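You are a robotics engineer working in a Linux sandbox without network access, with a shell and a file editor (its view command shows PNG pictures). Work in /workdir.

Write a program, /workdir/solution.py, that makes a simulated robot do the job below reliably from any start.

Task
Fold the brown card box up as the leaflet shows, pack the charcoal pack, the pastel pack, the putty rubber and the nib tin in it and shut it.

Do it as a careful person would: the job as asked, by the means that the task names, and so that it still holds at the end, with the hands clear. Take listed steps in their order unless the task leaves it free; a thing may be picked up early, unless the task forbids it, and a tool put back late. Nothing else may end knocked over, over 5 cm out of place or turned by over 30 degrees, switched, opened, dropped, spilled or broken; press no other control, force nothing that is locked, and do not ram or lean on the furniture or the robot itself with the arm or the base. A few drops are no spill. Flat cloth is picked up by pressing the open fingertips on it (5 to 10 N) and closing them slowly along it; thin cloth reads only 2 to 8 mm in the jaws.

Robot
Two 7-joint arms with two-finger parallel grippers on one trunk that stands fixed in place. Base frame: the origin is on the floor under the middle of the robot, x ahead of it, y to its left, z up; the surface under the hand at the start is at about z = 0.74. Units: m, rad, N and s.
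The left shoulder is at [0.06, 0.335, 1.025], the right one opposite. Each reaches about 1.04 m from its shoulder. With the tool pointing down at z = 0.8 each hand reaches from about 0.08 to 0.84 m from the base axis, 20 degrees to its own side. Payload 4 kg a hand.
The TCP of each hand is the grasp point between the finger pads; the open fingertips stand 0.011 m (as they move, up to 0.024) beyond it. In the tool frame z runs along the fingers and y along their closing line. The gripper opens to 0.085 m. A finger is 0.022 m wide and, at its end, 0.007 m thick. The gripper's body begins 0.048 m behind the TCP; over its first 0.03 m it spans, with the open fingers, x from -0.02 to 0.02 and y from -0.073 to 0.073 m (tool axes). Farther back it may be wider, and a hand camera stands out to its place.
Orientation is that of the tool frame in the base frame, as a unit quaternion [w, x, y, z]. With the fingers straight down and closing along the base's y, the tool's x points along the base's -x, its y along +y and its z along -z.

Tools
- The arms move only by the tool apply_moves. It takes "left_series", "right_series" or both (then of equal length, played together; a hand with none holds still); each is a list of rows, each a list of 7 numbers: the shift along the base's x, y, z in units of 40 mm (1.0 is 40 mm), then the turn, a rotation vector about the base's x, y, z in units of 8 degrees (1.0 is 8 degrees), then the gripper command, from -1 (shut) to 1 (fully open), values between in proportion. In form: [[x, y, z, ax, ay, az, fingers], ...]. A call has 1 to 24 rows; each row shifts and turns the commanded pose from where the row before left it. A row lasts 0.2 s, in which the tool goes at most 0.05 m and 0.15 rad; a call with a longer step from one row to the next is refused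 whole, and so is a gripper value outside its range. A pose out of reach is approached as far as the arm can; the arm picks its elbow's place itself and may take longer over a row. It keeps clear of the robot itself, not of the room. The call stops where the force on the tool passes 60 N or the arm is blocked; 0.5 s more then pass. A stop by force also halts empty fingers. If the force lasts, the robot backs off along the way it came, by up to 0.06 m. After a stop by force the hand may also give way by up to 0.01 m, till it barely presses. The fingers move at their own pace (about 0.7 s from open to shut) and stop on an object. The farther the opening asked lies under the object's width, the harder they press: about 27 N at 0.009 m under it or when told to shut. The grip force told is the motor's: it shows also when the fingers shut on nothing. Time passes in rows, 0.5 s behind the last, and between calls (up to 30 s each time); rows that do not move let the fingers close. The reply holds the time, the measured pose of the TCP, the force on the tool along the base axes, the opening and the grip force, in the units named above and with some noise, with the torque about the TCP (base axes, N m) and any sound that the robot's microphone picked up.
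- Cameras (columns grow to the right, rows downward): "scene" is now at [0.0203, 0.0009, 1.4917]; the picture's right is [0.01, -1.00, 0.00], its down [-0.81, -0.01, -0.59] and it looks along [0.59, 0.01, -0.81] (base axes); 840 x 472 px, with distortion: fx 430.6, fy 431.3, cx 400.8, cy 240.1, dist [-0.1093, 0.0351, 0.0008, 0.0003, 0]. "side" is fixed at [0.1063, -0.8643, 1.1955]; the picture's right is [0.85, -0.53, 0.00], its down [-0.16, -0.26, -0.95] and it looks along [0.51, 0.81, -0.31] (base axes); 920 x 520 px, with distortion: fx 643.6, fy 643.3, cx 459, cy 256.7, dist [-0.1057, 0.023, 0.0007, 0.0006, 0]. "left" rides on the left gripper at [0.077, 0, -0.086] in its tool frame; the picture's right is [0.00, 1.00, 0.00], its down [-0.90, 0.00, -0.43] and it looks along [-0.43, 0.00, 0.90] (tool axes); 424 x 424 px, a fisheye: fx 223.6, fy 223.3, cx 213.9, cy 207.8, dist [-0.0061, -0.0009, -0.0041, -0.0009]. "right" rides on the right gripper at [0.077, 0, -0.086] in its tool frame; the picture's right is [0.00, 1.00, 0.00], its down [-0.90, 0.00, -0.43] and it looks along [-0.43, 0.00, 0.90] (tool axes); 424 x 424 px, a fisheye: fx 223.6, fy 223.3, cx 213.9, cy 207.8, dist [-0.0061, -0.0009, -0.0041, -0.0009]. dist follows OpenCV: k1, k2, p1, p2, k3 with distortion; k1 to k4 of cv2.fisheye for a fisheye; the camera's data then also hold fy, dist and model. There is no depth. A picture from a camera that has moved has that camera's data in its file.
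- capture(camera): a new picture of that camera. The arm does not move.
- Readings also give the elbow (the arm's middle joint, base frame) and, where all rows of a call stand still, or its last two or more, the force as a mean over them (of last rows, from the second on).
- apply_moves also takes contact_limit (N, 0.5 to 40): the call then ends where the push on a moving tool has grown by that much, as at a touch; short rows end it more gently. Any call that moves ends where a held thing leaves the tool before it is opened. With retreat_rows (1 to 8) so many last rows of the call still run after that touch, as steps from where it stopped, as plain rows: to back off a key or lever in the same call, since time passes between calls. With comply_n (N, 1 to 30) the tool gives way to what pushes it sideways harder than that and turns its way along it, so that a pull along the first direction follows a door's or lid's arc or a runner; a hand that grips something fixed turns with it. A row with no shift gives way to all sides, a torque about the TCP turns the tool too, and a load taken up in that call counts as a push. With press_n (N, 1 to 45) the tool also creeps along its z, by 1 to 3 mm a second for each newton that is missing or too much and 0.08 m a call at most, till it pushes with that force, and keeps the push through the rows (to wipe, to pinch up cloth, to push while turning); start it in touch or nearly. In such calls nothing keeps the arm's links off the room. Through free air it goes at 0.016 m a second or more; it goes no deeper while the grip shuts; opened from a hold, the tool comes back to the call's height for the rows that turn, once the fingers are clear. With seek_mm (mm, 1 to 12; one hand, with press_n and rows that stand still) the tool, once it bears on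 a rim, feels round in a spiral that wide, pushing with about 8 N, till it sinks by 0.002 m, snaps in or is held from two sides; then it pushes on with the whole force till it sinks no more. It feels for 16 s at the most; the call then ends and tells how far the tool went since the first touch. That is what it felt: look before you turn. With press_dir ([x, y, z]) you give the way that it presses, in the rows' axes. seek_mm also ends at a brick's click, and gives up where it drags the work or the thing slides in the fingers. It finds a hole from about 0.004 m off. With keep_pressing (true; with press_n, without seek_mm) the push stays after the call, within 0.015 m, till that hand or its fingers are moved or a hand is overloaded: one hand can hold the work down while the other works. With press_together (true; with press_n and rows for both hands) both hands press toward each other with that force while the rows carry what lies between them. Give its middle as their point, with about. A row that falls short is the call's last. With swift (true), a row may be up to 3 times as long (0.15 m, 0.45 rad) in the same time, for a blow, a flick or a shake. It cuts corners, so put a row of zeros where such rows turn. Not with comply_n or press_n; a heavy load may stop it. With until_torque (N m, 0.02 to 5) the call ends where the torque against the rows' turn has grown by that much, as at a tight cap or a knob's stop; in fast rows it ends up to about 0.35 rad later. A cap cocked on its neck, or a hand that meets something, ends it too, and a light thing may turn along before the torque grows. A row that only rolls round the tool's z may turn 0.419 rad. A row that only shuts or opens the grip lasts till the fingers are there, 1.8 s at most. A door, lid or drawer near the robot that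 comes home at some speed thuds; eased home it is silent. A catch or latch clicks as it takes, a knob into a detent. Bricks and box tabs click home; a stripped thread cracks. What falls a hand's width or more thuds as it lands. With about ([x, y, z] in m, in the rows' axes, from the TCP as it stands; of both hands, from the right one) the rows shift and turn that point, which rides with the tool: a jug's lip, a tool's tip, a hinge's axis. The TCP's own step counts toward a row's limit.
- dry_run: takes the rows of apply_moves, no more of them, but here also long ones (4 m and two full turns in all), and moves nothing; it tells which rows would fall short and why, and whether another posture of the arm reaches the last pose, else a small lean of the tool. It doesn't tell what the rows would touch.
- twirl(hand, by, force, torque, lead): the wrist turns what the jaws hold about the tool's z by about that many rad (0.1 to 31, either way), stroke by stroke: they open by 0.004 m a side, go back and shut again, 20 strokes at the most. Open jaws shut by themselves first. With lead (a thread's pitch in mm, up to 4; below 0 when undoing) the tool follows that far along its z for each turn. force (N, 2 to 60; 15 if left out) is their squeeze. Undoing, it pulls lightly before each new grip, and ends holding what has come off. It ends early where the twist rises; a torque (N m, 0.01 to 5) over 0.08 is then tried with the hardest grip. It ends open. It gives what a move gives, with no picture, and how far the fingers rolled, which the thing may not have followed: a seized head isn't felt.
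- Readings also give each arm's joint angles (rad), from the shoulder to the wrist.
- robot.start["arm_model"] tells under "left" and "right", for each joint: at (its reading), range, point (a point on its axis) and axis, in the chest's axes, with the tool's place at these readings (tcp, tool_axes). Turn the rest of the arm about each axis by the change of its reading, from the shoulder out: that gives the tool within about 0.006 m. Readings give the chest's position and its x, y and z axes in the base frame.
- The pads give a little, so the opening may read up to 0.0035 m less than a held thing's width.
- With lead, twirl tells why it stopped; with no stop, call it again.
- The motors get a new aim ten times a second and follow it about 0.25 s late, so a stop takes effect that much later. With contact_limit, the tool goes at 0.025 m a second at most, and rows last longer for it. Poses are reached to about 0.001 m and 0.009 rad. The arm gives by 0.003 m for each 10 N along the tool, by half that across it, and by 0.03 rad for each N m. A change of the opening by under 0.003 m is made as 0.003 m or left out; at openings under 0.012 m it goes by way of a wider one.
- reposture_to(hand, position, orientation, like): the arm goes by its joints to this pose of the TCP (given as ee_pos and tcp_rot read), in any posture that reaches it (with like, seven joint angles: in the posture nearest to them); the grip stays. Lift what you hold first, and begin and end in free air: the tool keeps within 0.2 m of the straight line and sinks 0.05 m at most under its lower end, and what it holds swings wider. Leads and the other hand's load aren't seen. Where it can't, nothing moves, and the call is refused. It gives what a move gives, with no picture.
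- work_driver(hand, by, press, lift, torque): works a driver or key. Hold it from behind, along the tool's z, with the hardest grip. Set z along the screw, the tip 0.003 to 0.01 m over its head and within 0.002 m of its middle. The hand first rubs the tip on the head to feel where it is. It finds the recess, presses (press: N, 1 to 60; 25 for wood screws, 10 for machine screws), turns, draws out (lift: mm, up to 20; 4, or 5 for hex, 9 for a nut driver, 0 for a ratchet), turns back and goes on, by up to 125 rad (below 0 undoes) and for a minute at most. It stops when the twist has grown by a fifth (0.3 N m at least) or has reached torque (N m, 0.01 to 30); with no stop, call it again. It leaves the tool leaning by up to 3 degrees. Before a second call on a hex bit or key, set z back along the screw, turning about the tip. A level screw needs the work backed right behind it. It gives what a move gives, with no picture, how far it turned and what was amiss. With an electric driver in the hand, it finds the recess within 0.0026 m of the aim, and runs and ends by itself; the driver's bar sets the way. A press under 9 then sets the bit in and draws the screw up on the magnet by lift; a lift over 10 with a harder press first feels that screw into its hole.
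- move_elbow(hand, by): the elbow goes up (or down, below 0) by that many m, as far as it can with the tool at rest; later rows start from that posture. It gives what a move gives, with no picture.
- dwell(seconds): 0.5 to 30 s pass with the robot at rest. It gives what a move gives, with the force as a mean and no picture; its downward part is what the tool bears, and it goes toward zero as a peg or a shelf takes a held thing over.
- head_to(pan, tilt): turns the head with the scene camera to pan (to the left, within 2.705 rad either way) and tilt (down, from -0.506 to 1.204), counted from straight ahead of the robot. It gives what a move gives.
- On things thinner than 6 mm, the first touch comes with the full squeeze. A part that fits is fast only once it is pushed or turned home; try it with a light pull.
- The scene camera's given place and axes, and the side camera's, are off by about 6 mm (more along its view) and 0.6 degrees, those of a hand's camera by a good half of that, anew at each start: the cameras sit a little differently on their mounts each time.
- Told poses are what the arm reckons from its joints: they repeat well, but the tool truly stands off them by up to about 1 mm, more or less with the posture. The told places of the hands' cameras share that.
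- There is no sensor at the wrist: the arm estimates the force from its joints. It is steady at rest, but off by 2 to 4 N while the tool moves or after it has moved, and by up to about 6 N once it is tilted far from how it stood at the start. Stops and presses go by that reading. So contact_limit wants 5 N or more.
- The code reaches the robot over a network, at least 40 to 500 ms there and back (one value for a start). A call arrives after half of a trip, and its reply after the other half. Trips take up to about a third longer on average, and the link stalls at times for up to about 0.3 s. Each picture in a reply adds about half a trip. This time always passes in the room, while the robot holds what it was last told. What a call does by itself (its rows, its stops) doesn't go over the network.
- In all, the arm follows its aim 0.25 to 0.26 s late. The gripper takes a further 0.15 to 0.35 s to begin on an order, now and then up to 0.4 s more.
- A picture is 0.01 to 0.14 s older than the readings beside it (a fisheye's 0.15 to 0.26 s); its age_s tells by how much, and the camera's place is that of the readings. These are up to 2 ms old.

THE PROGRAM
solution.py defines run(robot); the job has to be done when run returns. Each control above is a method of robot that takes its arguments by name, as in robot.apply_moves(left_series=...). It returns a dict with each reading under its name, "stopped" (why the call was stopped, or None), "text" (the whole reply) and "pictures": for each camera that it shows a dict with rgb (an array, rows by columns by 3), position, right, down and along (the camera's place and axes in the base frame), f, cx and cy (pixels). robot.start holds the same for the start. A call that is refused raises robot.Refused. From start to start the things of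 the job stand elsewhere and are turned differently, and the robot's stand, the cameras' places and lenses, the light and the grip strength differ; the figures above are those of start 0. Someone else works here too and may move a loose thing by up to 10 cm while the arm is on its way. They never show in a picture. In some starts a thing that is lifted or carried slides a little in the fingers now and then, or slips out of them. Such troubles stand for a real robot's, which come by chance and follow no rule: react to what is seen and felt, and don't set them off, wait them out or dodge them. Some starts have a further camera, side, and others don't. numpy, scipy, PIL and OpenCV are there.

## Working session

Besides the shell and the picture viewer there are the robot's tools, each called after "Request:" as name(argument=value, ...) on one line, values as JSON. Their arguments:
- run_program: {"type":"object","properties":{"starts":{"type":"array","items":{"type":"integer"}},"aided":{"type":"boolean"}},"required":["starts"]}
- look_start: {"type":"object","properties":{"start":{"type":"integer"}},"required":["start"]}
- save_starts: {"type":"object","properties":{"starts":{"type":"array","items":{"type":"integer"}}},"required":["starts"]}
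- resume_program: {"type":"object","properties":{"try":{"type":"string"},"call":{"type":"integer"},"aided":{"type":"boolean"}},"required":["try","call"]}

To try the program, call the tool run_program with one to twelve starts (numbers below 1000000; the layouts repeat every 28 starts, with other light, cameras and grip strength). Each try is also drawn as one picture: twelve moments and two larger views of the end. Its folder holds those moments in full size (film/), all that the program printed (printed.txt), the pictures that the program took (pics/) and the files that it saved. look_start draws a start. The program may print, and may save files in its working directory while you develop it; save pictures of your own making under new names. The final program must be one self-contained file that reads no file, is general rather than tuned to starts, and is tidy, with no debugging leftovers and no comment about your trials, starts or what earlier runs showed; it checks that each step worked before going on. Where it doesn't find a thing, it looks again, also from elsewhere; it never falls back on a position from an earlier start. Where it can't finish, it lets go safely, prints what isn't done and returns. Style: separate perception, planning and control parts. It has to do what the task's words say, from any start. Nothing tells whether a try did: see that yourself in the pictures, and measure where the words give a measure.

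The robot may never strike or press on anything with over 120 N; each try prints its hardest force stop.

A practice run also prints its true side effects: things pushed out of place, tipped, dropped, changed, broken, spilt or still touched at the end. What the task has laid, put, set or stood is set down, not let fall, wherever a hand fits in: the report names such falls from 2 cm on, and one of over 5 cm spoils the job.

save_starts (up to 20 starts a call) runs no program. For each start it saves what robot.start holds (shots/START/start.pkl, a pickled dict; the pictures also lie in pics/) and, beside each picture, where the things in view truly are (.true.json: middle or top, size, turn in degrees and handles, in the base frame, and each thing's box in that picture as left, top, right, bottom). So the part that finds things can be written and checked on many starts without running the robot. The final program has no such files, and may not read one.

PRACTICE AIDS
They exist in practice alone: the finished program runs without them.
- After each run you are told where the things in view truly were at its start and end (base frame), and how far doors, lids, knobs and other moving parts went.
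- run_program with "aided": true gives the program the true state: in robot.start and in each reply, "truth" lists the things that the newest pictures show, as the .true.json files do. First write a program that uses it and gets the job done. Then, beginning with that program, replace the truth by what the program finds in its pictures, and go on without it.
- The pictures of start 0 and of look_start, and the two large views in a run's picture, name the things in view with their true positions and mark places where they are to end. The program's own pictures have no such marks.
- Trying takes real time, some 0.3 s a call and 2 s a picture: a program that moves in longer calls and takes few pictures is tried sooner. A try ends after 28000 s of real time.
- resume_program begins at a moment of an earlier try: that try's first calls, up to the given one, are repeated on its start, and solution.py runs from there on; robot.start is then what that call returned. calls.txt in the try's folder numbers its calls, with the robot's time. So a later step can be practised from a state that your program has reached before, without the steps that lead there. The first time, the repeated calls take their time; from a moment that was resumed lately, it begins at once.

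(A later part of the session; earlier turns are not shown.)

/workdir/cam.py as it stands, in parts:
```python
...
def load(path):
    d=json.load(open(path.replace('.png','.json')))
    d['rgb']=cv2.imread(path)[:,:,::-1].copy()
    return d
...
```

```bash
cd /workdir; cat dev.py steps.py exp.py
```

```text
import numpy as np, json
from scipy.spatial.transform import Rotation as R, Slerp
np.set_printoptions(suppress=True,precision=1,linewidth=200)
def unit(v):
    v=np.asarray(v,float); return v/np.linalg.norm(v)
def frame(z,x):
    z=unit(z); x=np.asarray(x,float); x=unit(x-z*(x@z)); return R.from_matrix(np.array([x,np.cross(z,x),z]).T)
sd=lambda a:np.sin(np.radians(a))
cd=lambda a:np.cos(np.radians(a))
class Dev:
    def __init__(s,robot):
        s.r=robot; s.last=robot.start; s.grip={}; s.cmd={}; s.th={}; s.shown={}
        for h in('left','right'):
            s.grip[h]=1 if s.last[h+'_width']>0.08 else (-1 if s.last[h+'_width']<0.004 else s.last[h+'_width']/0.0425-1); s.sync(h)
        s.note(s.last)
        if 'brown card box' not in s.th: s.cap()
        s.box()
    def note(s,c):
        s.last={**s.last,**c}
        for t in c.get('truth') or []: s.th[t['name']]=t
        s.fresh={t['name'] for t in c.get('truth') or []}
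        return c
    def box(s):
        b=s.th['brown card box']; s.O=np.array([b['centre'][0],b['centre'][1],0.74]); yaw=b['yaw']
        ax=[t['axis'] for n,t in s.th.items() if n in s.fresh and n.split('box ')[-1] in('back wall','lid','lid flap')]
        pv=[np.array(t['pivot'][:2])-b['centre'][:2] for n,t in s.th.items() if n in s.fresh and n.split('box ')[-1]=='back wall']
        ys=[yaw]+[np.degrees(np.arctan2(a[1],a[0])) for a in ax[:1]]*2+[np.degrees(np.arctan2(p[1],p[0]))-90 for p in pv]
        s.B=R.from_euler('z',yaw+np.mean([(y-yaw+180)%360-180 for y in ys]),degrees=True)
    def meas(s,h):
        q=s.last[h+'_tcp_rot']; return np.array(s.last[h+'_ee_pos']),R.from_quat([q[1],q[2],q[3],q[0]])
    def sync(s,h): s.cmd[h]=s.meas(h)
    def P(s,p,z=(0,0,-1),x=(0,-1,0),tip=(0,0,24)):
        rot=s.B*frame(z,x)
        return s.O+s.B.apply(np.array(p,float)/1000)-rot.apply(np.array(tip)/1000),rot
    def tip(s,h,tip=(0,0,24)):
        p,r=s.meas(h); return s.B.inv().apply(p+r.apply(np.array(tip)/1000)-s.O)*1000
    def force(s,h): return s.B.inv().apply(s.last[h+'_contact_force'])
    def go(s,left=None,right=None,step=40,turn=0.13,gl=None,gr=None,still=0,**kw):
        ways={h:(w if isinstance(w,list) else [w]) for h,w in(('left',left),('right',right)) if w is not None}
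        if gl is not None: s.grip['left']=gl; ways.setdefault('left',None)
        if gr is not None: s.grip['right']=gr; ways.setdefault('right',None)
        n=max([len(w) for w in ways.values() if w]+[1])
        for h in ways:
            ways[h]=ways[h] or [s.cmd[h]]
            ways[h]=ways[h]+[ways[h][-1]]*(n-len(ways[h]))
        rows={h:[] for h in ways}; wi=[]
        for i in range(n):
            d={h:(ways[h][i][0]-s.cmd[h][0],(ways[h][i][1]*s.cmd[h][1].inv()).as_rotvec()) for h in ways}
            k=max(1,int(np.ceil(max(max(np.linalg.norm(a)*1000/step,np.linalg.norm(b)/turn) for a,b in d.values())-1e-6)))
            wi+=[i]*k
            for h in ways:
                g0=s.grip[h]; s.grip[h]=G(ways[h][i][2]) if len(ways[h][i])>2 else g0
                rows[h]+=[[float(v) for v in np.r_[d[h][0]/k/0.04,d[h][1]/k/np.radians(8),g0+(s.grip[h]-g0)*(j+1)/k]] for j in range(k)]
                s.cmd[h]=ways[h][i][:2]
        for h in ways: rows[h]+=[[0]*6+[s.grip[h]]]*still
        N=len(next(iter(rows.values())))
        for a in range(0,N,24):
            c=s.note(s.r.apply_moves(**{h+'_series':rows[h][a:a+24] for h in rows},**kw))
            if c['stopped']:
                print('  STOP',c['stopped'])
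                for h in ways: s.sync(h)
                if 'held thing' in c['stopped'] and not kw:
                    k=min(a+int(c['stopped'].split('row ')[1].split()[0].strip(':,')),len(wi))-1
                    return s.go(step=step,turn=turn,still=still,**{h:ways[h][wi[k]:] for h in ways})
                break
        if 'press_n' in kw:
            for h in ways: s.sync(h)
        for h in ways:
            p,r=s.meas(h); e=np.linalg.norm(p-s.cmd[h][0])*1000; a=np.degrees((r*s.cmd[h][1].inv()).magnitude())
            if e>18 or a>4: print('  OFF',h,round(e,1),round(a,1))
        return c
    def cap(s,cam='scene'): return s.note(s.r.capture(camera=cam))
    def extra(s):
        std=('clock','left_','right_','chest','head','right joints','left joints','taken')
        return [l for l in s.last['text'].split('\n') if not l.startswith(std)]
    def ang(s):
        out=[]
        for n,t in s.th.items():
            if 'now' in t and n in s.fresh and abs(t['now'])>0.4 and abs(t['now']-s.shown.get(n,0))>0.9:
                s.shown[n]=t['now']
            else: continue
            if 1: out.append(''.join(w[0] for w in n.split()[3:]).upper()+'='+str(round(t['now'])) if n!='brown card box lid' else 'LID='+str(round(t['now'])))
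        b=s.th['brown card box']
        return ' '.join(out)+' box'+str(np.round(s.B.inv().apply(np.array(b['centre'])-s.O)*1000).astype(int))+' %.0f'%b['yaw']+(' tilt%s'%b['tilt'] if b['tilt'] else '')
    def rep(s,tag,*hs):
        print(tag,'t%.0f'%s.last['clock'],*['%s %s F%s w%.1f'%(h[0],s.tip(h),s.force(h),s.last[h+'_width']*1000) for h in hs],s.ang(),s.extra() or '')
def tipz(w): return 23.8-57.15*(1-np.cos(np.arcsin((w/2-5)/57.15)))
def G(w): return w/42.5-1
def post(d):
    print('  post',*[(h[0],d.last[h+'_joint angles'],d.last[h+'_elbow']) for h in('left','right')])
HAND={1:'right',-1:'left'}
def hold(d,h,at,az,force=30,lean=20,w=50,cam=1):
    """hand h presses on the card at `at`, leaning toward azimuth az (box frame); cam=1 camera on top"""
    z=(-cd(az)*sd(lean),-sd(az)*sd(lean),-cd(lean)); T=(0,0,tipz(w)); x=(-cam*cd(az),-cam*sd(az),0)
    g={'g'+h[0]:G(w)}
    travel(d,h,d.P((at[0],at[1],120),z,x,T),w)
    d.go(**{h:d.P((at[0],at[1],10),z,x,T)},step=30)
    d.go(**{h:d.cmd[h]},still=5,press_n=force,press_dir=[0,0,-1],keep_pressing=True,comply_n=2)
    print('hold',d.tip(h,T),d.force(h))
def park(d,h):
    rise(d,h); sg=1 if h=='left' else -1
    travel(d,h,(np.array([0.42,d.O[1]+sg*0.3,0.74+0.22]),frame((0,0,-1),(0,-sg,0))))
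def rise(d,h,z=130):
    p,r=d.cmd[h]; d.go(**{h:(np.array([p[0],p[1],max(p[2],0.74+z/1000)]),r)})
def side(d,s,cam=-1,top=150):
    h=HAND[s]; w=40; tip=(0,-20*s*-cam,tipz(w))
    def P(x,z,t=7): return d.P((s*x,0,z),(-s*sd(t),0,-cd(t)),(0,cam,0),tip)
    go=lambda p,**k:d.go(**{h:p},**k)
    r=lambda t:print(t,d.tip(h,tip),d.force(h),d.ang())
    travel(d,h,P(146,110),w); go([P(146,10),P(146,-1.5)],step=30,still=1)
    go([P(126,-1.5)]+[P(91.5+34.5*cd(a),-1.5+44*sd(a)) for a in (8,16,24,32,40)],step=8); r('lift')
    go([P(146,25),P(146,1)])
    def E(a):
        t=np.interp(a,[60,120],[7,25])
        return P(91.5+47.3*cd(a)+1.5*sd(a)-5,max(0,47.3*sd(a)-14),t) if a<85 else P(93+33*cd(a)-3,33*sd(a),t)
    go([E(b) for b in np.linspace(12,130,13)],step=10); r('over')
    go([E(b) for b in np.linspace(135,top,4)],step=10); r('over')
    d.note(d.r.dwell(seconds=8)); r('held')
    go([E(b) for b in (135,115,100,85)]+[P(108,32,12),P(108,70,12)],step=15); r('rel')
def ear(d,s,e,cam=-1,gap=22):
    h=HAND[s]
    def P(xb,yb,w,z=13): return d.P((s*(xb+w/2),e*(73.2+yb),z),(0,0,-1),(0,cam,0),(0,0,tipz(w)))
    go=lambda p,w,**k:d.go(**{h:p},**{'g'+h[0]:G(w)},**k)
    r=lambda t:print(t,d.tip(h),d.force(h),round(d.last[h+'_width']*1000,1),d.ang())
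    go(P(126,35,0,80),0); go([P(126,35,0),P(100,35,0),P(85,33,0),P(72,25,0)],0,step=15)
    go([P(66,20,50)],50,step=10,still=3)
    go([P(62,5,50),P(60,-15,50),P(62,-35,50)],50,step=10)
    go(P(93-gap,-35,gap),gap,step=3,still=2); r('pinch')
    d.note(d.r.dwell(seconds=8))
    go(P(55,-35,55),55,step=6,still=1)
    go([P(53,-18,55),P(53,-8,55),P(53,0,55,20),P(53,0,55,60)],55,step=15); r('up')
    if e==-1:
        go([P(60,-73,50,60),P(60,-73,50,25),P(40,-73,50,25)],50,step=15,still=4); r('set')
        go([P(60,-73,50,25),P(60,-73,50,80)],50,step=15); r('set')
def front(d,s=1,X=0):
    h=HAND[s]
    def P(u,z,w,f,t=0):
        # f=+1: inner face of the outer finger, f=-1: inner face of the inner finger
        return d.P((s*X,-76.6-u,z),(0,sd(t),-cd(t)),(-s,0,0),(0,s*f*w/2*FS,tipz(w)))
    go=lambda p,w,**k:d.go(**{h:p},**{'g'+h[0]:G(w)},**k)
    r=lambda t,w,f:print(t,d.tip(h,(0,s*f*w/2*FS,tipz(w))),d.force(h),round(d.last[h+'_width']*1000,1),d.ang(),d.extra() or '')
    return P,go,r
FS=-1
def front_up(d):
    P,go,r=front(d,1); h='right'; w=60
    travel(d,h,P(110,110,w,1,7),w); go([P(110,10,w,1,7),P(108,-1.5,w,1,7)],w,step=30,still=1)
    go(P(87,-1.5,w,1,7),w,step=8,still=1); r('in',w,1)
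    go([P(47+40*cd(a),-1.5+47*sd(a),w,1,7) for a in range(8,73,8)],w,step=8); r('lift72',w,1)
    go([P(90,45,w,1,10),P(125,40,w,1,15)],w); r('rel',w,1)
    d.box()
    def C(y,z,w=0,t=0): return d.P((0,y-w/2,z),(0,sd(t),-cd(t)),(-1,0,0),(0,0,tipz(w)))
    rr=lambda t,w=0:print(t,d.tip(h,(0,0,tipz(w))),d.force(h),round(d.last[h+'_width']*1000,1),d.ang(),d.extra() or '')
    go(C(-205,40,0,30),0); go(C(-197,6,0,40),0)
    go([C(-76.6-u,z,0,t) for u,z,t in ((85,8,40),(76,18,38),(66,38,30),(49,58,15),(26,72,0),(0,76,0),(-15,72,0))],0,step=10); rr('up')
    def I(y,z,w,t=0): return (*d.P((0,y,z),(0,sd(t),-cd(t)),(-1,0,0),(0,w/2,tipz(w))),w)
    ri=lambda t:print(t,d.tip(h,(0,d.last[h+'_width']*500,tipz(d.last[h+'_width']*1000))),d.force(h),round(d.last[h+'_width']*1000,1),d.ang(),d.extra() or '')
    d.go(right=[I(-49,62,0,-4),I(-44,52,0,-10)],step=10); ri('level')
    d.go(right=I(-45,51,40,-12),step=3,still=1); ri('open')
    for z,t in ((42,-12),(30,-6),(18,0),(8,0)):
        d.go(right=I(-45,z,40,t),step=6); ri('down')
        if d.force(h)[2]>18: return
    d.cap('right')
    for w in (32,24,16,10,0):
        d.go(right=I(-79+w if w>9 else -73,8,w),step=4,still=2); ri('close')
    d.note(d.r.dwell(seconds=2)); d.cap('right')
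    d.go(right=I(-73+12,8,24),still=3); ri('open')
    d.go(right=I(-73+12,100,24)); ri('up')
def boxpose(d,X,Y,yaw): return np.array([X,Y,0.74]),R.from_euler('z',yaw,degrees=True)
def drag(d,h,X,Y,yaw=-90):
    x=(1,0,0) if h=='left' else (-1,0,0)
    W=lambda z,w:(*d.P((0,-73.2,z),(0,0,-1),x,(0,0,tipz(w))),w)
    travel(d,h,W(110,40)[:2],40); d.go(**{h:W(20,40)},step=25); d.go(**{h:W(20,0)},step=50,still=4); d.rep('pinched',h)
    d.go(**{h:W(22,0)})
    d.O,d.B=boxpose(d,X,Y,yaw)
    d.go(**{h:W(22,0)},step=15,turn=0.06); d.go(**{h:W(20,0)},still=1); d.go(**{h:W(20,30)},still=3); d.go(**{h:W(100,30)}); d.rep('dragged',h)
def tip_tray(d,h='right',top=92):
    def T(a,s=149,hh=40):
        t=np.interp(a,[0,60,92],[15,5,-5])
        return (*d.P((0,76.6-s*cd(a)+hh*sd(a),1.4+s*sd(a)+hh*cd(a)),(0,sd(t),-cd(t)),(-1,0,0),(0,6,tipz(0))),0)
    r=lambda t:print(t,d.tip(h,(0,6,tipz(0))),d.force(h),d.ang())
    travel(d,h,T(0,170,110)[:2],0); d.go(right=T(0,165,38),step=25); d.go(right=T(0),step=8,still=1); r('in')
    for A in ((5,10,15,20),(25,30,35,40,45,50),(55,60,65,70,75,80),(85,89,top)):
        d.go(right=[T(a) for a in A],step=20); r('tip')
    d.note(d.r.dwell(seconds=8)); d.cap('side')
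    d.go(right=[T(a) for a in (86,80,74,68,62,56)],step=20); r('back')
    d.go(right=[T(54,156),T(54,175)]); r('off')
def crease(d,h,at,az,rad,top,tilt=25,cam=(0,-1,0),w=40):
    u=np.array([cd(az),sd(az),0]); sg=np.sign(np.cross((0,0,-1),cam)@u); tip=(0,sg*w/2,tipz(w))
    def P(x,z,t=7): return (*d.P(np.array([at[0],at[1],z])+u*x,-u*sd(t)-np.array([0,0,cd(t)]),cam,tip),w)
    go=lambda p,**k:d.go(**{h:p},**k)
    r=lambda t:print(t,d.tip(h,tip),d.force(h),d.ang())
    travel(d,h,P(rad+7,110)[:2],w); go([P(rad+7,10),P(rad+7,-1.5)],step=30,still=1)
    go(P(rad-14,-1.5),step=8,still=1); r('in')
    go([P((rad-14)*cd(a),-1.5+(rad-3)*sd(a)) for a in (8,16,24,32,40,48)],step=6); r('lift')
    go([P(rad+7,25),P(rad+7,1)]); r('rel')
    def E(a):
        t=np.interp(a,[60,120],[7,tilt])
        return P(rad*cd(a)+1.5*sd(a)-5,max(0,rad*sd(a)-14),t) if a<85 else P(0.72*rad*cd(a)-1.5,0.72*rad*sd(a),t)
    go([E(b) for b in np.linspace(12,top,15)],step=10)
    d.note(d.r.dwell(seconds=8)); r('held')
    go([E(b) for b in np.arange(top-15,top*0.55,-15)]+[P(26,26,7),P(26,70,7)],step=15); r('rel')
def lidframe(d):
    t=d.th['brown card box lid']; ax=t['axis']; yaw=np.degrees(np.arctan2(ax[1],ax[0]))
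    d.B=R.from_euler('z',yaw,degrees=True); c=np.array([t['pivot'][0],t['pivot'][1],0.74]); d.O=c-d.B.apply([0,0.1236,0])
def right_box(d,a0,h='left'):
    def W(a,hh,w,s=149.8):
        return (*d.P((0,76.6-s*cd(a)+(hh-1.4)*sd(a),1.4+s*sd(a)+(hh-1.4)*cd(a)),(0,-sd(a),-cd(a)),(1,0,0),(0,0,tipz(w))),w)
    travel(d,h,W(a0,110,40)[:2],40); d.go(left=W(a0,24,40),step=25); d.go(left=W(a0,24,0),step=50,still=4); d.rep('pinched',h)
    d.go(left=[W(a,24,0) for a in np.linspace(a0,0,8)],step=15,turn=0.08,still=1); d.rep('down',h)
    d.go(left=W(0,24,30),still=3); d.go(left=W(0,100,30)); d.rep('righted',h)
def shut(d,b0):
    def H(z,w,x=50): return (*d.P((x+(z-30)*np.tan(np.radians(40)),-73.2,z),(-sd(40),0,-cd(40)),(-1,0,0),(0,0,tipz(w))),w)
    travel(d,'right',H(110,34)[:2],34); d.go(right=H(30,34),step=25); d.go(right=H(30,0),step=50,still=4); d.rep('holder','right')
    C=lambda y,z:(*d.P((0,y,z),(0,0,-1),(1,0,0),(0,0,tipz(0))),0)
    A=lambda a,out=9,low=20:C(76.6+190*cd(a)+out,1.4+190*sd(a)-low)
    L=lambda a,r=123:C(76.6-r*sd(a)+1.5*cd(a)+6,48.4+r*cd(a)+1.5*sd(a))
    r=lambda t:print(t,d.tip('left'),d.force('left'),d.force('right'),d.ang(),d.extra() or '')
    travel(d,'left',A(b0,35,-70)[:2],0); d.go(left=A(b0,35),step=25)
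    d.go(left=[A(a) for a in np.linspace(b0,60,5)],step=20); r('60')
    d.go(left=[A(a) for a in (70,80,90)],step=20); r('90'); d.cap()
    for a in (10,20,30,40):
        d.go(left=L(a),step=20); r('lid%d'%a)
    d.go(right=H(30,30),still=3); d.go(right=H(110,30),step=25); r('holder off'); d.cap('right')
    for a in (50,60,70,75,80,85,88,90,92):
        d.go(left=L(a),step=15); r('lid%d'%a)
        if a==75: d.cap('right')
        if d.force('left')[2]>15: break
    d.note(d.r.dwell(seconds=8)); d.cap('right'); r('held')
    d.go(left=C(-40,65),step=5); r('rising'); d.go(left=C(-40,150),step=10); r('off'); d.cap('right')
    for i in range(3): d.note(d.r.dwell(seconds=20)); print(d.th['brown card box lid']['now'],d.th['brown card box back wall']['now'])
def run(robot):
    d=Dev(robot); d.cap(); d.ang(); lidframe(d)
    park(d,'left')
    hold(d,'right',(10,160),-45,lean=30,w=50,force=36)
    crease(d,'left',(-10,266.5),90,37.5,165,tilt=8,cam=(-1,0,0))
    rise(d,'right'); park(d,'left')
    hold(d,'right',(30,195),0,lean=30,w=60,force=36)
    crease(d,'left',(-87,200),180,39,112)
    rise(d,'left'); park(d,'right')
    hold(d,'left',(-10,195),180,lean=25,w=60,force=36)
    crease(d,'right',(87,200),0,39,126)
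    park(d,'right'); park(d,'left')
    right_box(d,32); park(d,'left'); d.cap(); d.box(); d.shown={}; print(d.ang())
    shut(d,33)
```

```bash
cd /workdir; cat kin.py cam.py mont.py; cat runs/028_start15/calls.txt | tail -50
```

```text
from scipy.optimize import least_squares
class Kin:
    def __init__(s,start,hand):
        m=start['arm_model'][hand]; s.side=1 if hand=='left' else -1
        A=np.array(start['chest axes']).T; c=np.array(start['chest position'])
        s.at=np.array(m['at']); s.lim=np.array(m['range'])
        s.pt=np.array(m['point'])@A.T+c; s.ax=np.array(m['axis'])@A.T; s.ax/=np.linalg.norm(s.ax,axis=1)[:,None]
        s.tcp=A@m['tcp']+c; s.rot=R.from_matrix(A@np.array(m['tool_axes']).T).as_matrix()
    def fk(s,q):
        M=np.eye(3); t=np.zeros(3); pts=[]
        for Rj,p in zip(R.from_rotvec(s.ax*(np.asarray(q)-s.at)[:,None]).as_matrix(),s.pt):
            pts.append(M@p+t); t=t+M@(p-Rj@p); M=M@Rj
        return M@s.tcp+t,M@s.rot,np.array(pts)
    def ik(s,pose,out=0.47):
        p,r=pose; Rm=r.as_matrix(); best=None
        def res(q):
            t,M,pts=s.fk(q)
            return np.r_[(t-p)*30,R.from_matrix(M@Rm.T).as_rotvec()*8,(pts[3,1]*s.side-out)*2,np.maximum(np.abs(q-s.lim.mean(1))-(s.lim[:,1]-s.lim[:,0])/2+0.35,0)*1.0]
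        for j7 in (2.2,0,-2.2):
            o=least_squares(res,[-0.4,0.8,-1.1,1.5,0.7,1.3,j7],bounds=(s.lim[:,0]+0.02,s.lim[:,1]-0.02),max_nfev=40)
            if best is None or o.cost<best.cost: best=o
        return best.x,best.cost
def travel(d,h,pose,w=None,out=0.47):
    if w is not None and abs(G(w)-d.grip[h])>1e-3: d.go(**{'g'+h[0]:G(w)})
    q,c=Kin(MODEL,h).ik(pose,out)
    x,y,z,ww=pose[1].as_quat()
    c=d.note(d.r.reposture_to(hand=h,position=[float(v) for v in pose[0]],orientation=[float(v) for v in (ww,x,y,z)],like=[float(v) for v in q]))
    if c['stopped'] or d.extra(): print('  travel',c['stopped'],d.extra())
    d.cmd[h]=pose
MODEL={'arm_model': {'left': {'at': [0.18448, 0.6161, -0.50789, 1.22889, 0.29095, 1.36747, 2.46982], 'range': [[-3.05433, 3.05433], [-2.19911, 2.19911], [-3.05433, 3.05433], [0.03491, 2.53073], [-3.05433, 3.05433], [-2.04204, 2.04204], [-3.05433, 3.05433]], 'point': [[0.06, 0.33, -0.1284], [0.061, 0.3353, 0.0], [0.1817, 0.3192, 0.1717], [0.2977, 0.2919, 0.3452], [0.454, 0.1599, 0.3049], [0.5351, 0.0952, 0.2835], [0.535, 0.0951, 0.116]], 'axis': [[0.0, 0.0, -1.0], [0.1835, 0.983, 0.0], [0.568, -0.106, 0.8161], [0.5506, 0.7861, -0.2811], [0.7668, -0.6093, -0.202], [0.6221, 0.783, -0.0001], [-0.0001, -0.0001, -1.0]], 'slides': [False, False, False, False, False, False, False], 'tcp': [0.5349, 0.0951, -0.026], 'tool_axes': [[-1.0, -0.0004, 0.0001], [-0.0004, 1.0, -0.0001], [-0.0001, -0.0001, -1.0]]}, 'right': {'at': [-0.66096, 0.68818, -1.42262, 1.59558, 0.68295, 1.4584, 2.33089], 'range': [[-3.05433, 3.05433], [-2.19911, 2.19911], [-3.05433, 3.05433], [0.03491, 2.53073], [-3.05433, 3.05433], [-2.04204, 2.04204], [-3.05433, 3.05433]], 'point': [[0.06, -0.33, -0.1284], [0.0567, -0.3342, 0.0], [0.1583, -0.4213, 0.1625], [0.2605, -0.4996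, 0.329], [0.3999, -0.3458, 0.3095], [0.4723, -0.2694, 0.2975], [0.4719, -0.2692, 0.1301]], 'axis': [[0.0, 0.0, 1.0], [0.6139, 0.7894, 0.0], [-0.5014, 0.3899, -0.7724], [-0.5124, 0.5856, 0.6282], [-0.6846, -0.7201, 0.1129], [-0.7247, 0.6891, 0.0014], [0.0015, -0.0004, 1.0]], 'slides': [False, False, False, False, False, False, False], 'tcp': [0.4717, -0.2691, -0.012], 'tool_axes': [[-1.0, 0.0001, 0.0015], [0.0001, 1.0, 0.0004], [-0.0015, 0.0004, -1.0]]}}, 'chest axes': [[1.0, 0.0004, 0.0], [-0.0004, 1.0, 0.0], [0.0, 0.0, 1.0]], 'chest position': [0.0002, 0.0001, 1.025]}
import numpy as np, cv2, json
def load(path):
    d=json.load(open(path.replace('.png','.json')))
    d['rgb']=cv2.imread(path)[:,:,::-1].copy()
    return d
def project(c,P):
    P=np.asarray(P,float); sh=P.shape[:-1]
    Q=(P.reshape(-1,3)-np.array(c['position']))@np.array([c['right'],c['down'],c['along']]).T
    k=c['dist']
    if c['model']=='fisheye':
        r=np.hypot(Q[:,0],Q[:,1])+1e-12; t=np.arctan2(r,Q[:,2]); t2=t*t
        td=t*(1+t2*(k[0]+t2*(k[1]+t2*(k[2]+t2*k[3]))))
        x=Q[:,0]/r*td; y=Q[:,1]/r*td
    else:
        z=np.maximum(Q[:,2],1e-6); a=Q[:,0]/z; b=Q[:,1]/z; r2=a*a+b*b
        f=1+r2*(k[0]+r2*(k[1]+r2*k[4]))
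        x=a*f+2*k[2]*a*b+k[3]*(r2+2*a*a); y=b*f+k[2]*(r2+2*b*b)+2*k[3]*a*b
    return np.stack([c['f']*x+c['cx'],c['fy']*y+c['cy']],-1).reshape(*sh,2)
def rectify(c,o,u,v,W,H,res):
    i,j=np.meshgrid(np.arange(W)-W/2,np.arange(H)-H/2)
    P=np.array(o)+i[...,None]*res*np.array(u)+j[...,None]*res*np.array(v)
    m=project(c,P).astype(np.float32)
    return cv2.remap(c['rgb'],m[...,0],m[...,1],cv2.INTER_CUBIC)
import sys,glob,cv2,numpy as np,os
def mont(files,out='pics/m.png',h=480,cols=3):
    ims=[cv2.imread(f) if isinstance(f,str) else f for f in files]
    ims=[cv2.resize(i,(int(i.shape[1]*h/i.shape[0]),h),interpolation=cv2.INTER_CUBIC) for i in ims]
    for i,f in zip(ims,files):
        if isinstance(f,str): cv2.putText(i,os.path.basename(f)[:-4],(3,14),0,0.5,(0,0,255),1)
    rows=[np.hstack(ims[i:i+cols]) for i in range(0,len(ims),cols)]
    W=max(r.shape[1] for r in rows)
    cv2.imwrite(out,np.vstack([np.pad(r,((0,0),(0,W-r.shape[1]),(0,0))) for r in rows]))
if __name__=='__main__':
    run=sorted(glob.glob('runs/*'))[-1] if sys.argv[1]=='-' else glob.glob('runs/'+sys.argv[1]+'*')[0]
    fs=[f for f in sorted(glob.glob(run+'/pics/*.png')) if not os.path.basename(f).startswith('000')]
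    print([os.path.basename(f)[:-4] for f in fs])
    sel=eval('np.array(fs)[np.s_[%s]]'%sys.argv[2]) if len(sys.argv)>2 else fs
    mont([str(x) for x in sel],h=int(sys.argv[4]) if len(sys.argv)>4 else 480,cols=int(sys.argv[3]) if len(sys.argv)>3 else 3)
233 520.0 s apply_moves
234 526.6 s reposture_to
235 527.6 s apply_moves
236 528.8 s apply_moves
237 531.0 s reposture_to
238 532.2 s apply_moves
239 535.9 s reposture_to
240 537.3 s apply_moves
241 538.9 s apply_moves
242 541.2 s apply_moves
243 543.0 s apply_moves
244 544.0 s apply_moves
245 544.8 s apply_moves
246 549.7 s reposture_to
247 549.8 s capture
248 551.5 s apply_moves
249 554.6 s reposture_to
250 556.1 s apply_moves
251 557.7 s apply_moves
252 558.9 s apply_moves
253 562.2 s reposture_to
254 563.5 s apply_moves
255 566.1 s apply_moves
256 567.9 s apply_moves
257 567.9 s capture
258 569.0 s apply_moves
259 569.9 s apply_moves
260 570.9 s apply_moves
261 571.9 s apply_moves
262 574.5 s apply_moves
263 576.1 s apply_moves
264 576.2 s capture
265 577.2 s apply_moves
266 578.1 s apply_moves
267 579.1 s apply_moves
268 579.9 s apply_moves
269 579.9 s capture
270 580.7 s apply_moves
271 581.5 s apply_moves
272 582.3 s apply_moves
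273 583.0 s apply_moves
274 583.8 s apply_moves
275 592.4 s dwell
276 592.4 s capture
277 594.0 s apply_moves
278 596.3 s apply_moves
279 596.4 s capture
280 617.0 s dwell
281 637.6 s dwell
282 658.1 s dwell
```

```bash
cd /workdir; ls runs/028_start15 runs/028_start15/pics runs/028_start15/film; cat runs/028_start15/printed.txt | tail -40; ls pics; python3 mont.py 028 "-5:" 3 424
```

```text
runs/028_start15:
calls.txt
film
film.png
pics
printed.txt
solution.py

runs/028_start15/film:
00_374s.png
01_374s.png
02_404s.png
03_427s.png
04_451s.png
05_474s.png
06_527s.png
07_550s.png
08_568s.png
09_617s.png
10_658s.png
11_658s.png

runs/028_start15/pics:
225_side.json
225_side.png
226_scene.json
226_scene.png
295_scene.json
295_scene.png
305_scene.json
305_scene.png
312_right.json
312_right.png
317_right.json
317_right.png
324_right.json
324_right.png
327_right.json
327_right.png
in [-124.   201.     0.9] [-14.2   0.1   5.6]  box[ 1 11 43] -90 tilt32
lift [-113.6  200.8   27.2] [-10.7  -0.5   5.1] LLW=43 box[ 1 11 43] -90 tilt32
rel [-133.3  199.9    1.4] [-0.1  0.5  1.6] LLW=16 box[ 1 11 43] -90 tilt32
held [-78.1 200.7  25.9] [-5.3  0.1  0.2] LLW=111 box[ 1 11 43] -90 tilt32
rel [-113.5  199.6   70.1] [ 0.5 -0.1  0.4] LLW=64 box[ 1 11 43] -90 tilt32
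  STOP stopped in row 2 (right hand): the held thing left the tool; the commanded pose is now the measured one
hold [ -9.5 196.1   6.7] [-0.2 -4.3 34.3]
in [123.7 200.6   0.3] [18.4 -5.1  6.1]  box[ 1 11 43] -90 tilt32
lift [112.8 200.6  27.1] [13.7 -4.2  4.2] RLW=44 box[ 1 12 43] -90 tilt32
rel [133.2 199.1   1.2] [-0.2  0.4 -0.5] RLW=17 box[ 1 12 43] -90 tilt32
held [ 72.2 200.8  23. ] [ 3.9 -0.2  0. ] RLW=125 box[ 1 12 43] -90 tilt32
rel [112.7 199.7  69.4] [-0.3  0.4 -1.2] RLW=73 RFE=90 box[ 1 12 43] -90 tilt32
  STOP stopped in row 2 (left hand): the held thing left the tool; the commanded pose is now the measured one
pinched t539 l [ -0.3 -38.8  99.4] F[ 0.2  0.8 -0.5] w9.6 IW=101 FW=90 box[ 1 13 42] -90 tilt32 
down t541 l [ -0.  -73.5  23.7] F[-1.2  1.   0.1] w9.6  box[2 0 2] -90 
righted t544 l [  0.3 -73.5  99.1] F[-0.7  0.  -1.1] w30.4 WT=78 box[1 0 1] -90 
LBE=92 RBE=92 LLW=64 RLW=73 LS=89 RS=89 WT=78 RFE=90 box[0 0 1] -90
holder t558 r [ 49.6 -73.3  29.9] F[ 0.   0.5 -0.7] w9.6 BW=33 IW=102 FW=90 box[1 0 2] -90 
60 [ -0.3 180.5 145.4] [0.3 1.2 1.1] [-0.9 -0.1 -1.1] LID=3 LF=99 box[1 0 2] -90 
90 [ -0.   86.  171.3] [-0.1  1.3  0.2] [-0.9 -0.3  0.5] LID=7 box[1 0 2] -90 
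lid10 [ -0.5  62.8 170.1] [0.1 2.1 0.1] [-0.8 -0.6 -0.6] LID=10 box[0 0 3] -90 tilt1 
lid20 [  0.1  41.7 164.1] [-0.2  2.   1.8] [-0.4 -0.7 -0.2] LID=20 box[1 0 3] -90 tilt1 
lid30 [ -0.   22.3 155.5] [0.4 2.4 1.4] [-0.9 -0.5  0.1] LID=29 box[0 0 3] -90 tilt1 
lid40 [ -0.8   8.9 148.3] [-3.7  8.9 12.2] [ 1.5 -2.8 -1.4] LID=35 RLW=70 box[ 0 -2  3] -89 tilt1 
holder off [ -0.1   5.2 143.7] [-2.   0.9  2.1] [-1.1  0.5 -2.7] LID=34 BW=91 RLW=67 WT=77 box[ -2 -16   1] -81 
lid50 [  0.3 -10.2 129.4] [-0.6  1.7  2.2] [-1.2  0.5 -2.8] LID=42 box[ -3 -19   1] -81 
lid60 [ -0.3 -23.7 110.8] [-0.3 -0.4  1. ] [-0.8  0.4 -2. ] LID=25 BW=71 LBE=94 RBE=94 LLW=62 RLW=63 box[   4 -159    2] -85 
lid70 [  0.1 -33.1  92.1] [ 0.4  1.5 -0.5] [-1.   0.5 -2.2] BW=64 LBE=93 RBE=93 box[   6 -194    1] -85 
lid75 [ -0.3 -36.7  81.7] [-0.2  1.4  1. ] [-0.9  0.5 -2.2] BW=66 box[   7 -194    1] -85 
lid80 [  0.3 -38.2  70.8] [-0.7  1.8  0.5] [-0.9  0.4 -2.2]  box[   7 -195    2] -85 
lid85 [  0.1 -40.6  60. ] [-0.7  1.2 -0.1] [-0.9  0.5 -2.2] BW=68 box[   6 -196    2] -85 
lid88 [ -0.2 -40.7  54.2] [-0.4  2.   0.7] [-0.9  0.5 -2.2] LID=24 box[   7 -197    2] -85 
lid90 [  0.1 -40.2  49.8] [0.  0.5 1.9] [-1.   0.4 -2.2]  box[   7 -198    1] -85 
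lid92 [  0.3 -40.2  45.5] [0.  0.8 2. ] [-0.9  0.4 -2.2] BW=66 box[   7 -199    1] -86 
held [  0.  -40.   45.6] [0.1 1.  1.9] [-0.9  0.5 -2.1] LID=22 BW=62 box[   7 -210    1] -88 
rising [ -0.3 -40.3  64.8] [-0.5  0.4 -2. ] [-0.9  0.5 -2.1]  box[   7 -212    2] -88 tilt1 
off [  0.1 -39.9 149.7] [ 0.5 -0.4 -0.6] [-0.8  0.4 -2.2] LID=18 BW=50 box[   7 -212    1] -88 
18.5 50.3
18.5 50.3
18.5 50.3
all.png
blank.png
leaf.png
leaf2.png
m.png
['225_side', '226_scene', '295_scene', '305_scene', '312_right', '317_right', '324_right', '327_right']
```

View /workdir/pics/m.png

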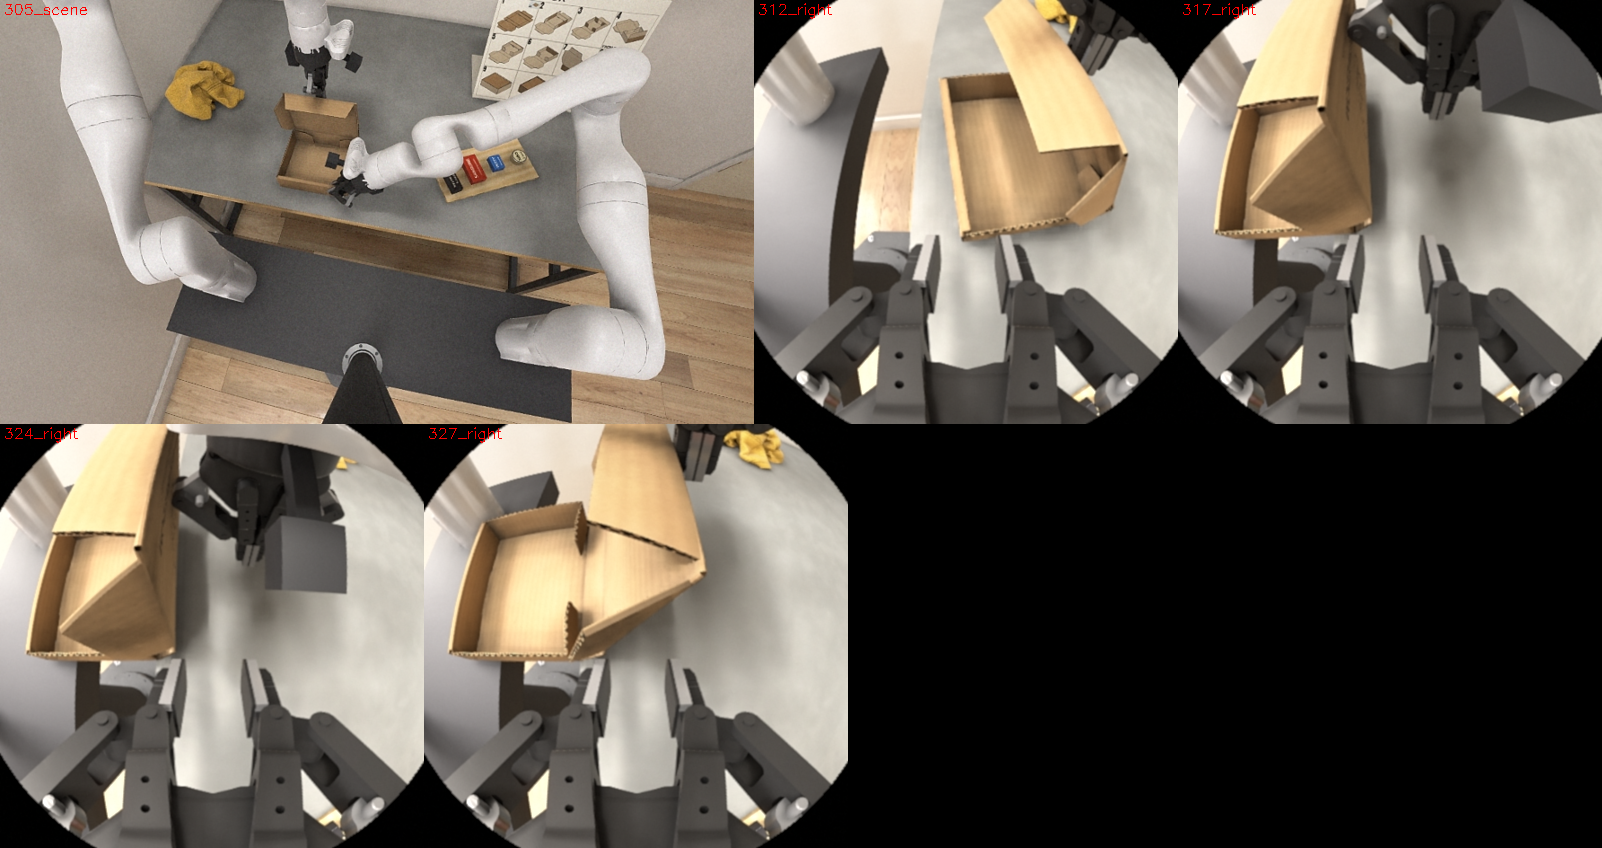

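View /workdir/pics/blank.png

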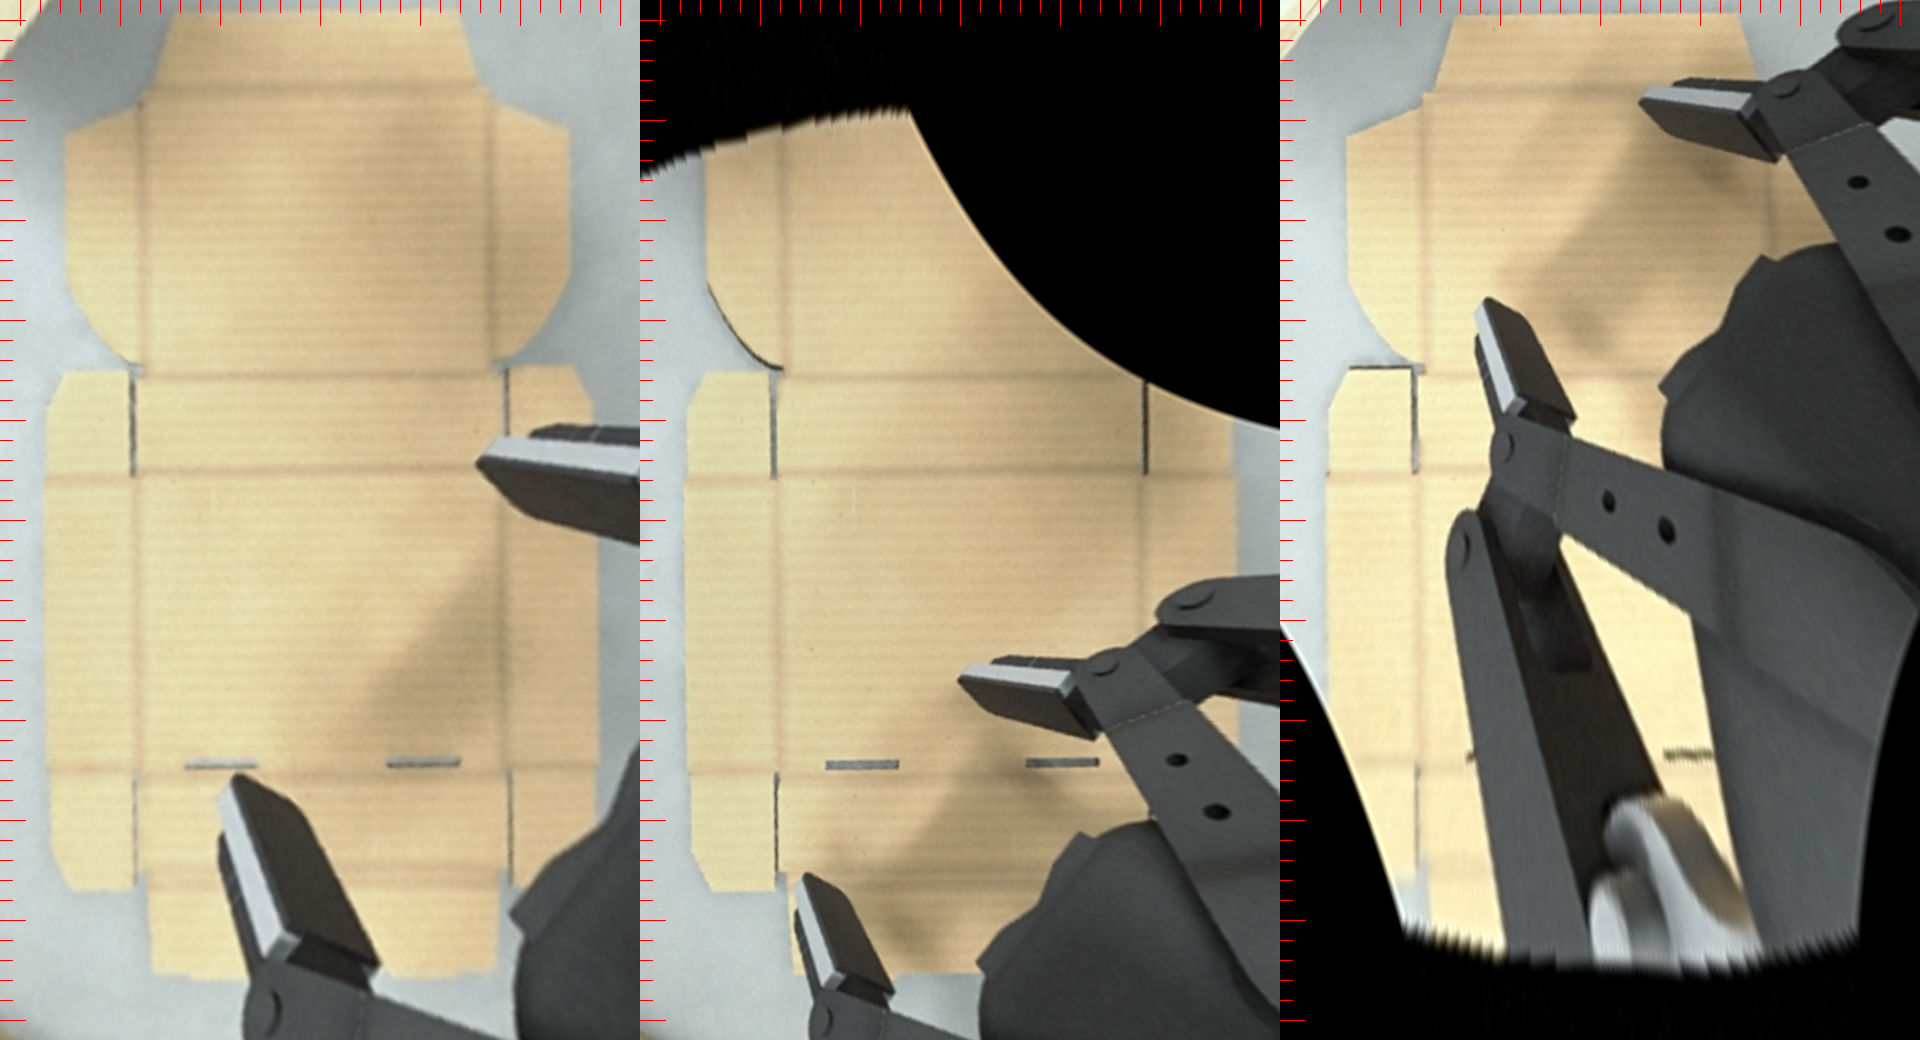

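View /workdir/pics/leaf2.png

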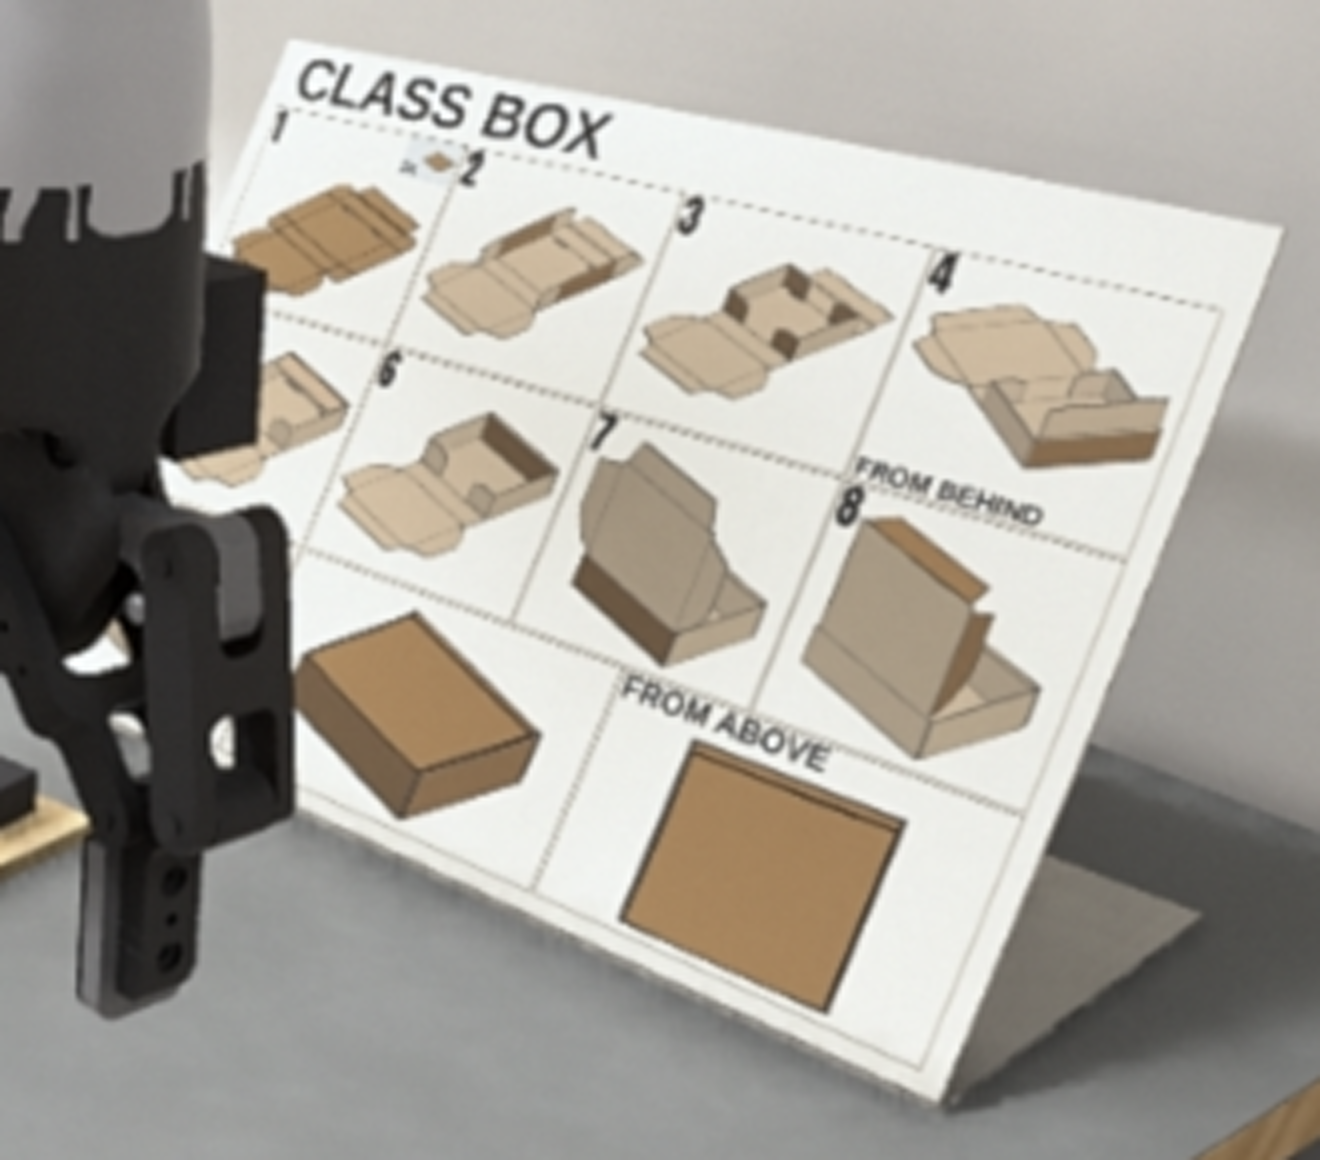

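```bash
cd /workdir; tail -32 runs/027_start15/printed.txt; python3 -c "
import json
for t in json.load(open('shots/15/pics/000_scene.true.json')): print(t)
" 2>/dev/null | cut -c1-420 || ls shots/15/pics
```

```text
pinched t546 l [ -0.3 -38.6  99.3] F[ 0.1 -0.5  0.7] w9.6 RS=89 LS=89 RFE=90 RBE=92 LBE=92 WT=79 IW=101 FW=90 BW=32 box[ 0 12 42] -90 tilt32 
down t549 l [ -0.  -73.6  23.4] F[ 0.1 -0.   0.8] w9.6  box[1 1 2] -90 
righted t552 l [  0.3 -73.9  99.4] F[ 0.4 -0.9 -1.4] w30.4 WT=78 box[ 1 -1  1] -90 
RS=89 LS=89 RFE=90 RBE=92 LBE=92 WT=78 RLW=89 LLW=90 box[0 0 1] -90
holder t565 r [ 49.6 -73.4  29.7] F[-0.4  0.2 -0.5] w9.6 IW=102 FW=90 BW=33 box[0 0 2] -90 
60 [ -0.9 180.4 145.6] [-0.3  0.6 -0.5] [-0.5  0.  -0.4] LID=3 LF=100 box[0 0 2] -90 
90 [ -0.5  86.  170.8] [-1.   1.9  0.1] [-0.7  0.1 -0.7] LID=7 box[0 0 2] -90 
lid10 [ -0.2  62.5 169.8] [-0.2  0.9 -1.2] [-1.1  0.3 -0.5] LID=10 box[0 0 3] -90 tilt1 
lid20 [ -0.   42.3 163.8] [-0.2  2.3  0.5] [-0.8 -0.1 -0.7] LID=20 box[0 0 2] -90 tilt1 
lid30 [  0.2  22.5 155.2] [-0.5  1.1 -0.1] [-1.2 -0.3 -0.7] LID=29 box[0 0 3] -90 tilt1 
lid40 [  0.2   4.5 143.4] [0.  1.1 1.1] [-1.1 -0.7 -0.7] LID=39 box[0 0 3] -90 tilt1 
holder off [  0.2   4.7 143.5] [-0.2  0.9  1.7] [-1.2  0.5 -1.3] WT=77 BW=91 LID=37 box[ 0 -5  1] -89 
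lid50 [  0.  -10.9 128.9] [-0.7  1.7  1.3] [-1.2  0.3 -1.2] LID=47 box[ 0 -7  2] -89 
lid60 [ -0.1 -23.2 110.9] [0.  1.3 0.7] [-1.1  0.2 -1.1] LID=57 box[ 0 -8  1] -89 
lid70 [  0.2 -33.1  91. ] [-0.2  0.9  1.6] [-1.2  0.4 -1.2] LID=68 box[ 0 -9  1] -89 
lid75 [ -0.7 -35.9  81.6] [-0.3  0.3  2. ] [-1.2  0.4 -1.2] LID=73 box[  0 -10   1] -90 
lid80 [ -0.  -38.1  71.2] [-1.4 -0.2  0. ] [-1.1  0.4 -1.2] LID=78 box[  0 -10   1] -90 
lid85 [  0.6 -40.5  60.5] [-0.4  0.   0.6] [-0.7  0.4 -1. ] LID=84 box[  1 -11   1] -90 
lid88 [ -0.  -40.7  54.1] [-1.  -0.2  1.3] [-0.7  0.4 -1.1] LID=87 box[  1 -11   1] -90 
lid90 [  0.2 -40.5  49.7] [-0.1 -0.5  2. ] [-0.8  0.5 -1.1] LID=90 box[  1 -11   1] -90 
lid92 [  0.3 -40.7  46.2] [ 0.2 -1.   2.5] [-0.9  0.4 -1.1] LID=92 box[  1 -11   1] -90 
held [  0.2 -40.5  45.3] [ 0.5 -0.7  1.8] [-0.8  0.4 -1.1]  box[  1 -11   1] -90 
rising [  0.4 -40.2  65.1] [-0.1 -1.6  0.7] [-0.8  0.3 -1.1] BW=88 LID=84 box[  1 -11   1] -90 
off [ -0.2 -40.4 148.9] [-1.   0.9 -0.5] [-0.8  0.3 -1.1] RBE=89 LID=55 box[  1 -11   2] -90 
end [ -0.1 -40.4 148.8] [-1.1  1.1 -0.4] [-0.9  0.3 -1.2]  box[  1 -11   2] -90 
time_s
things
```

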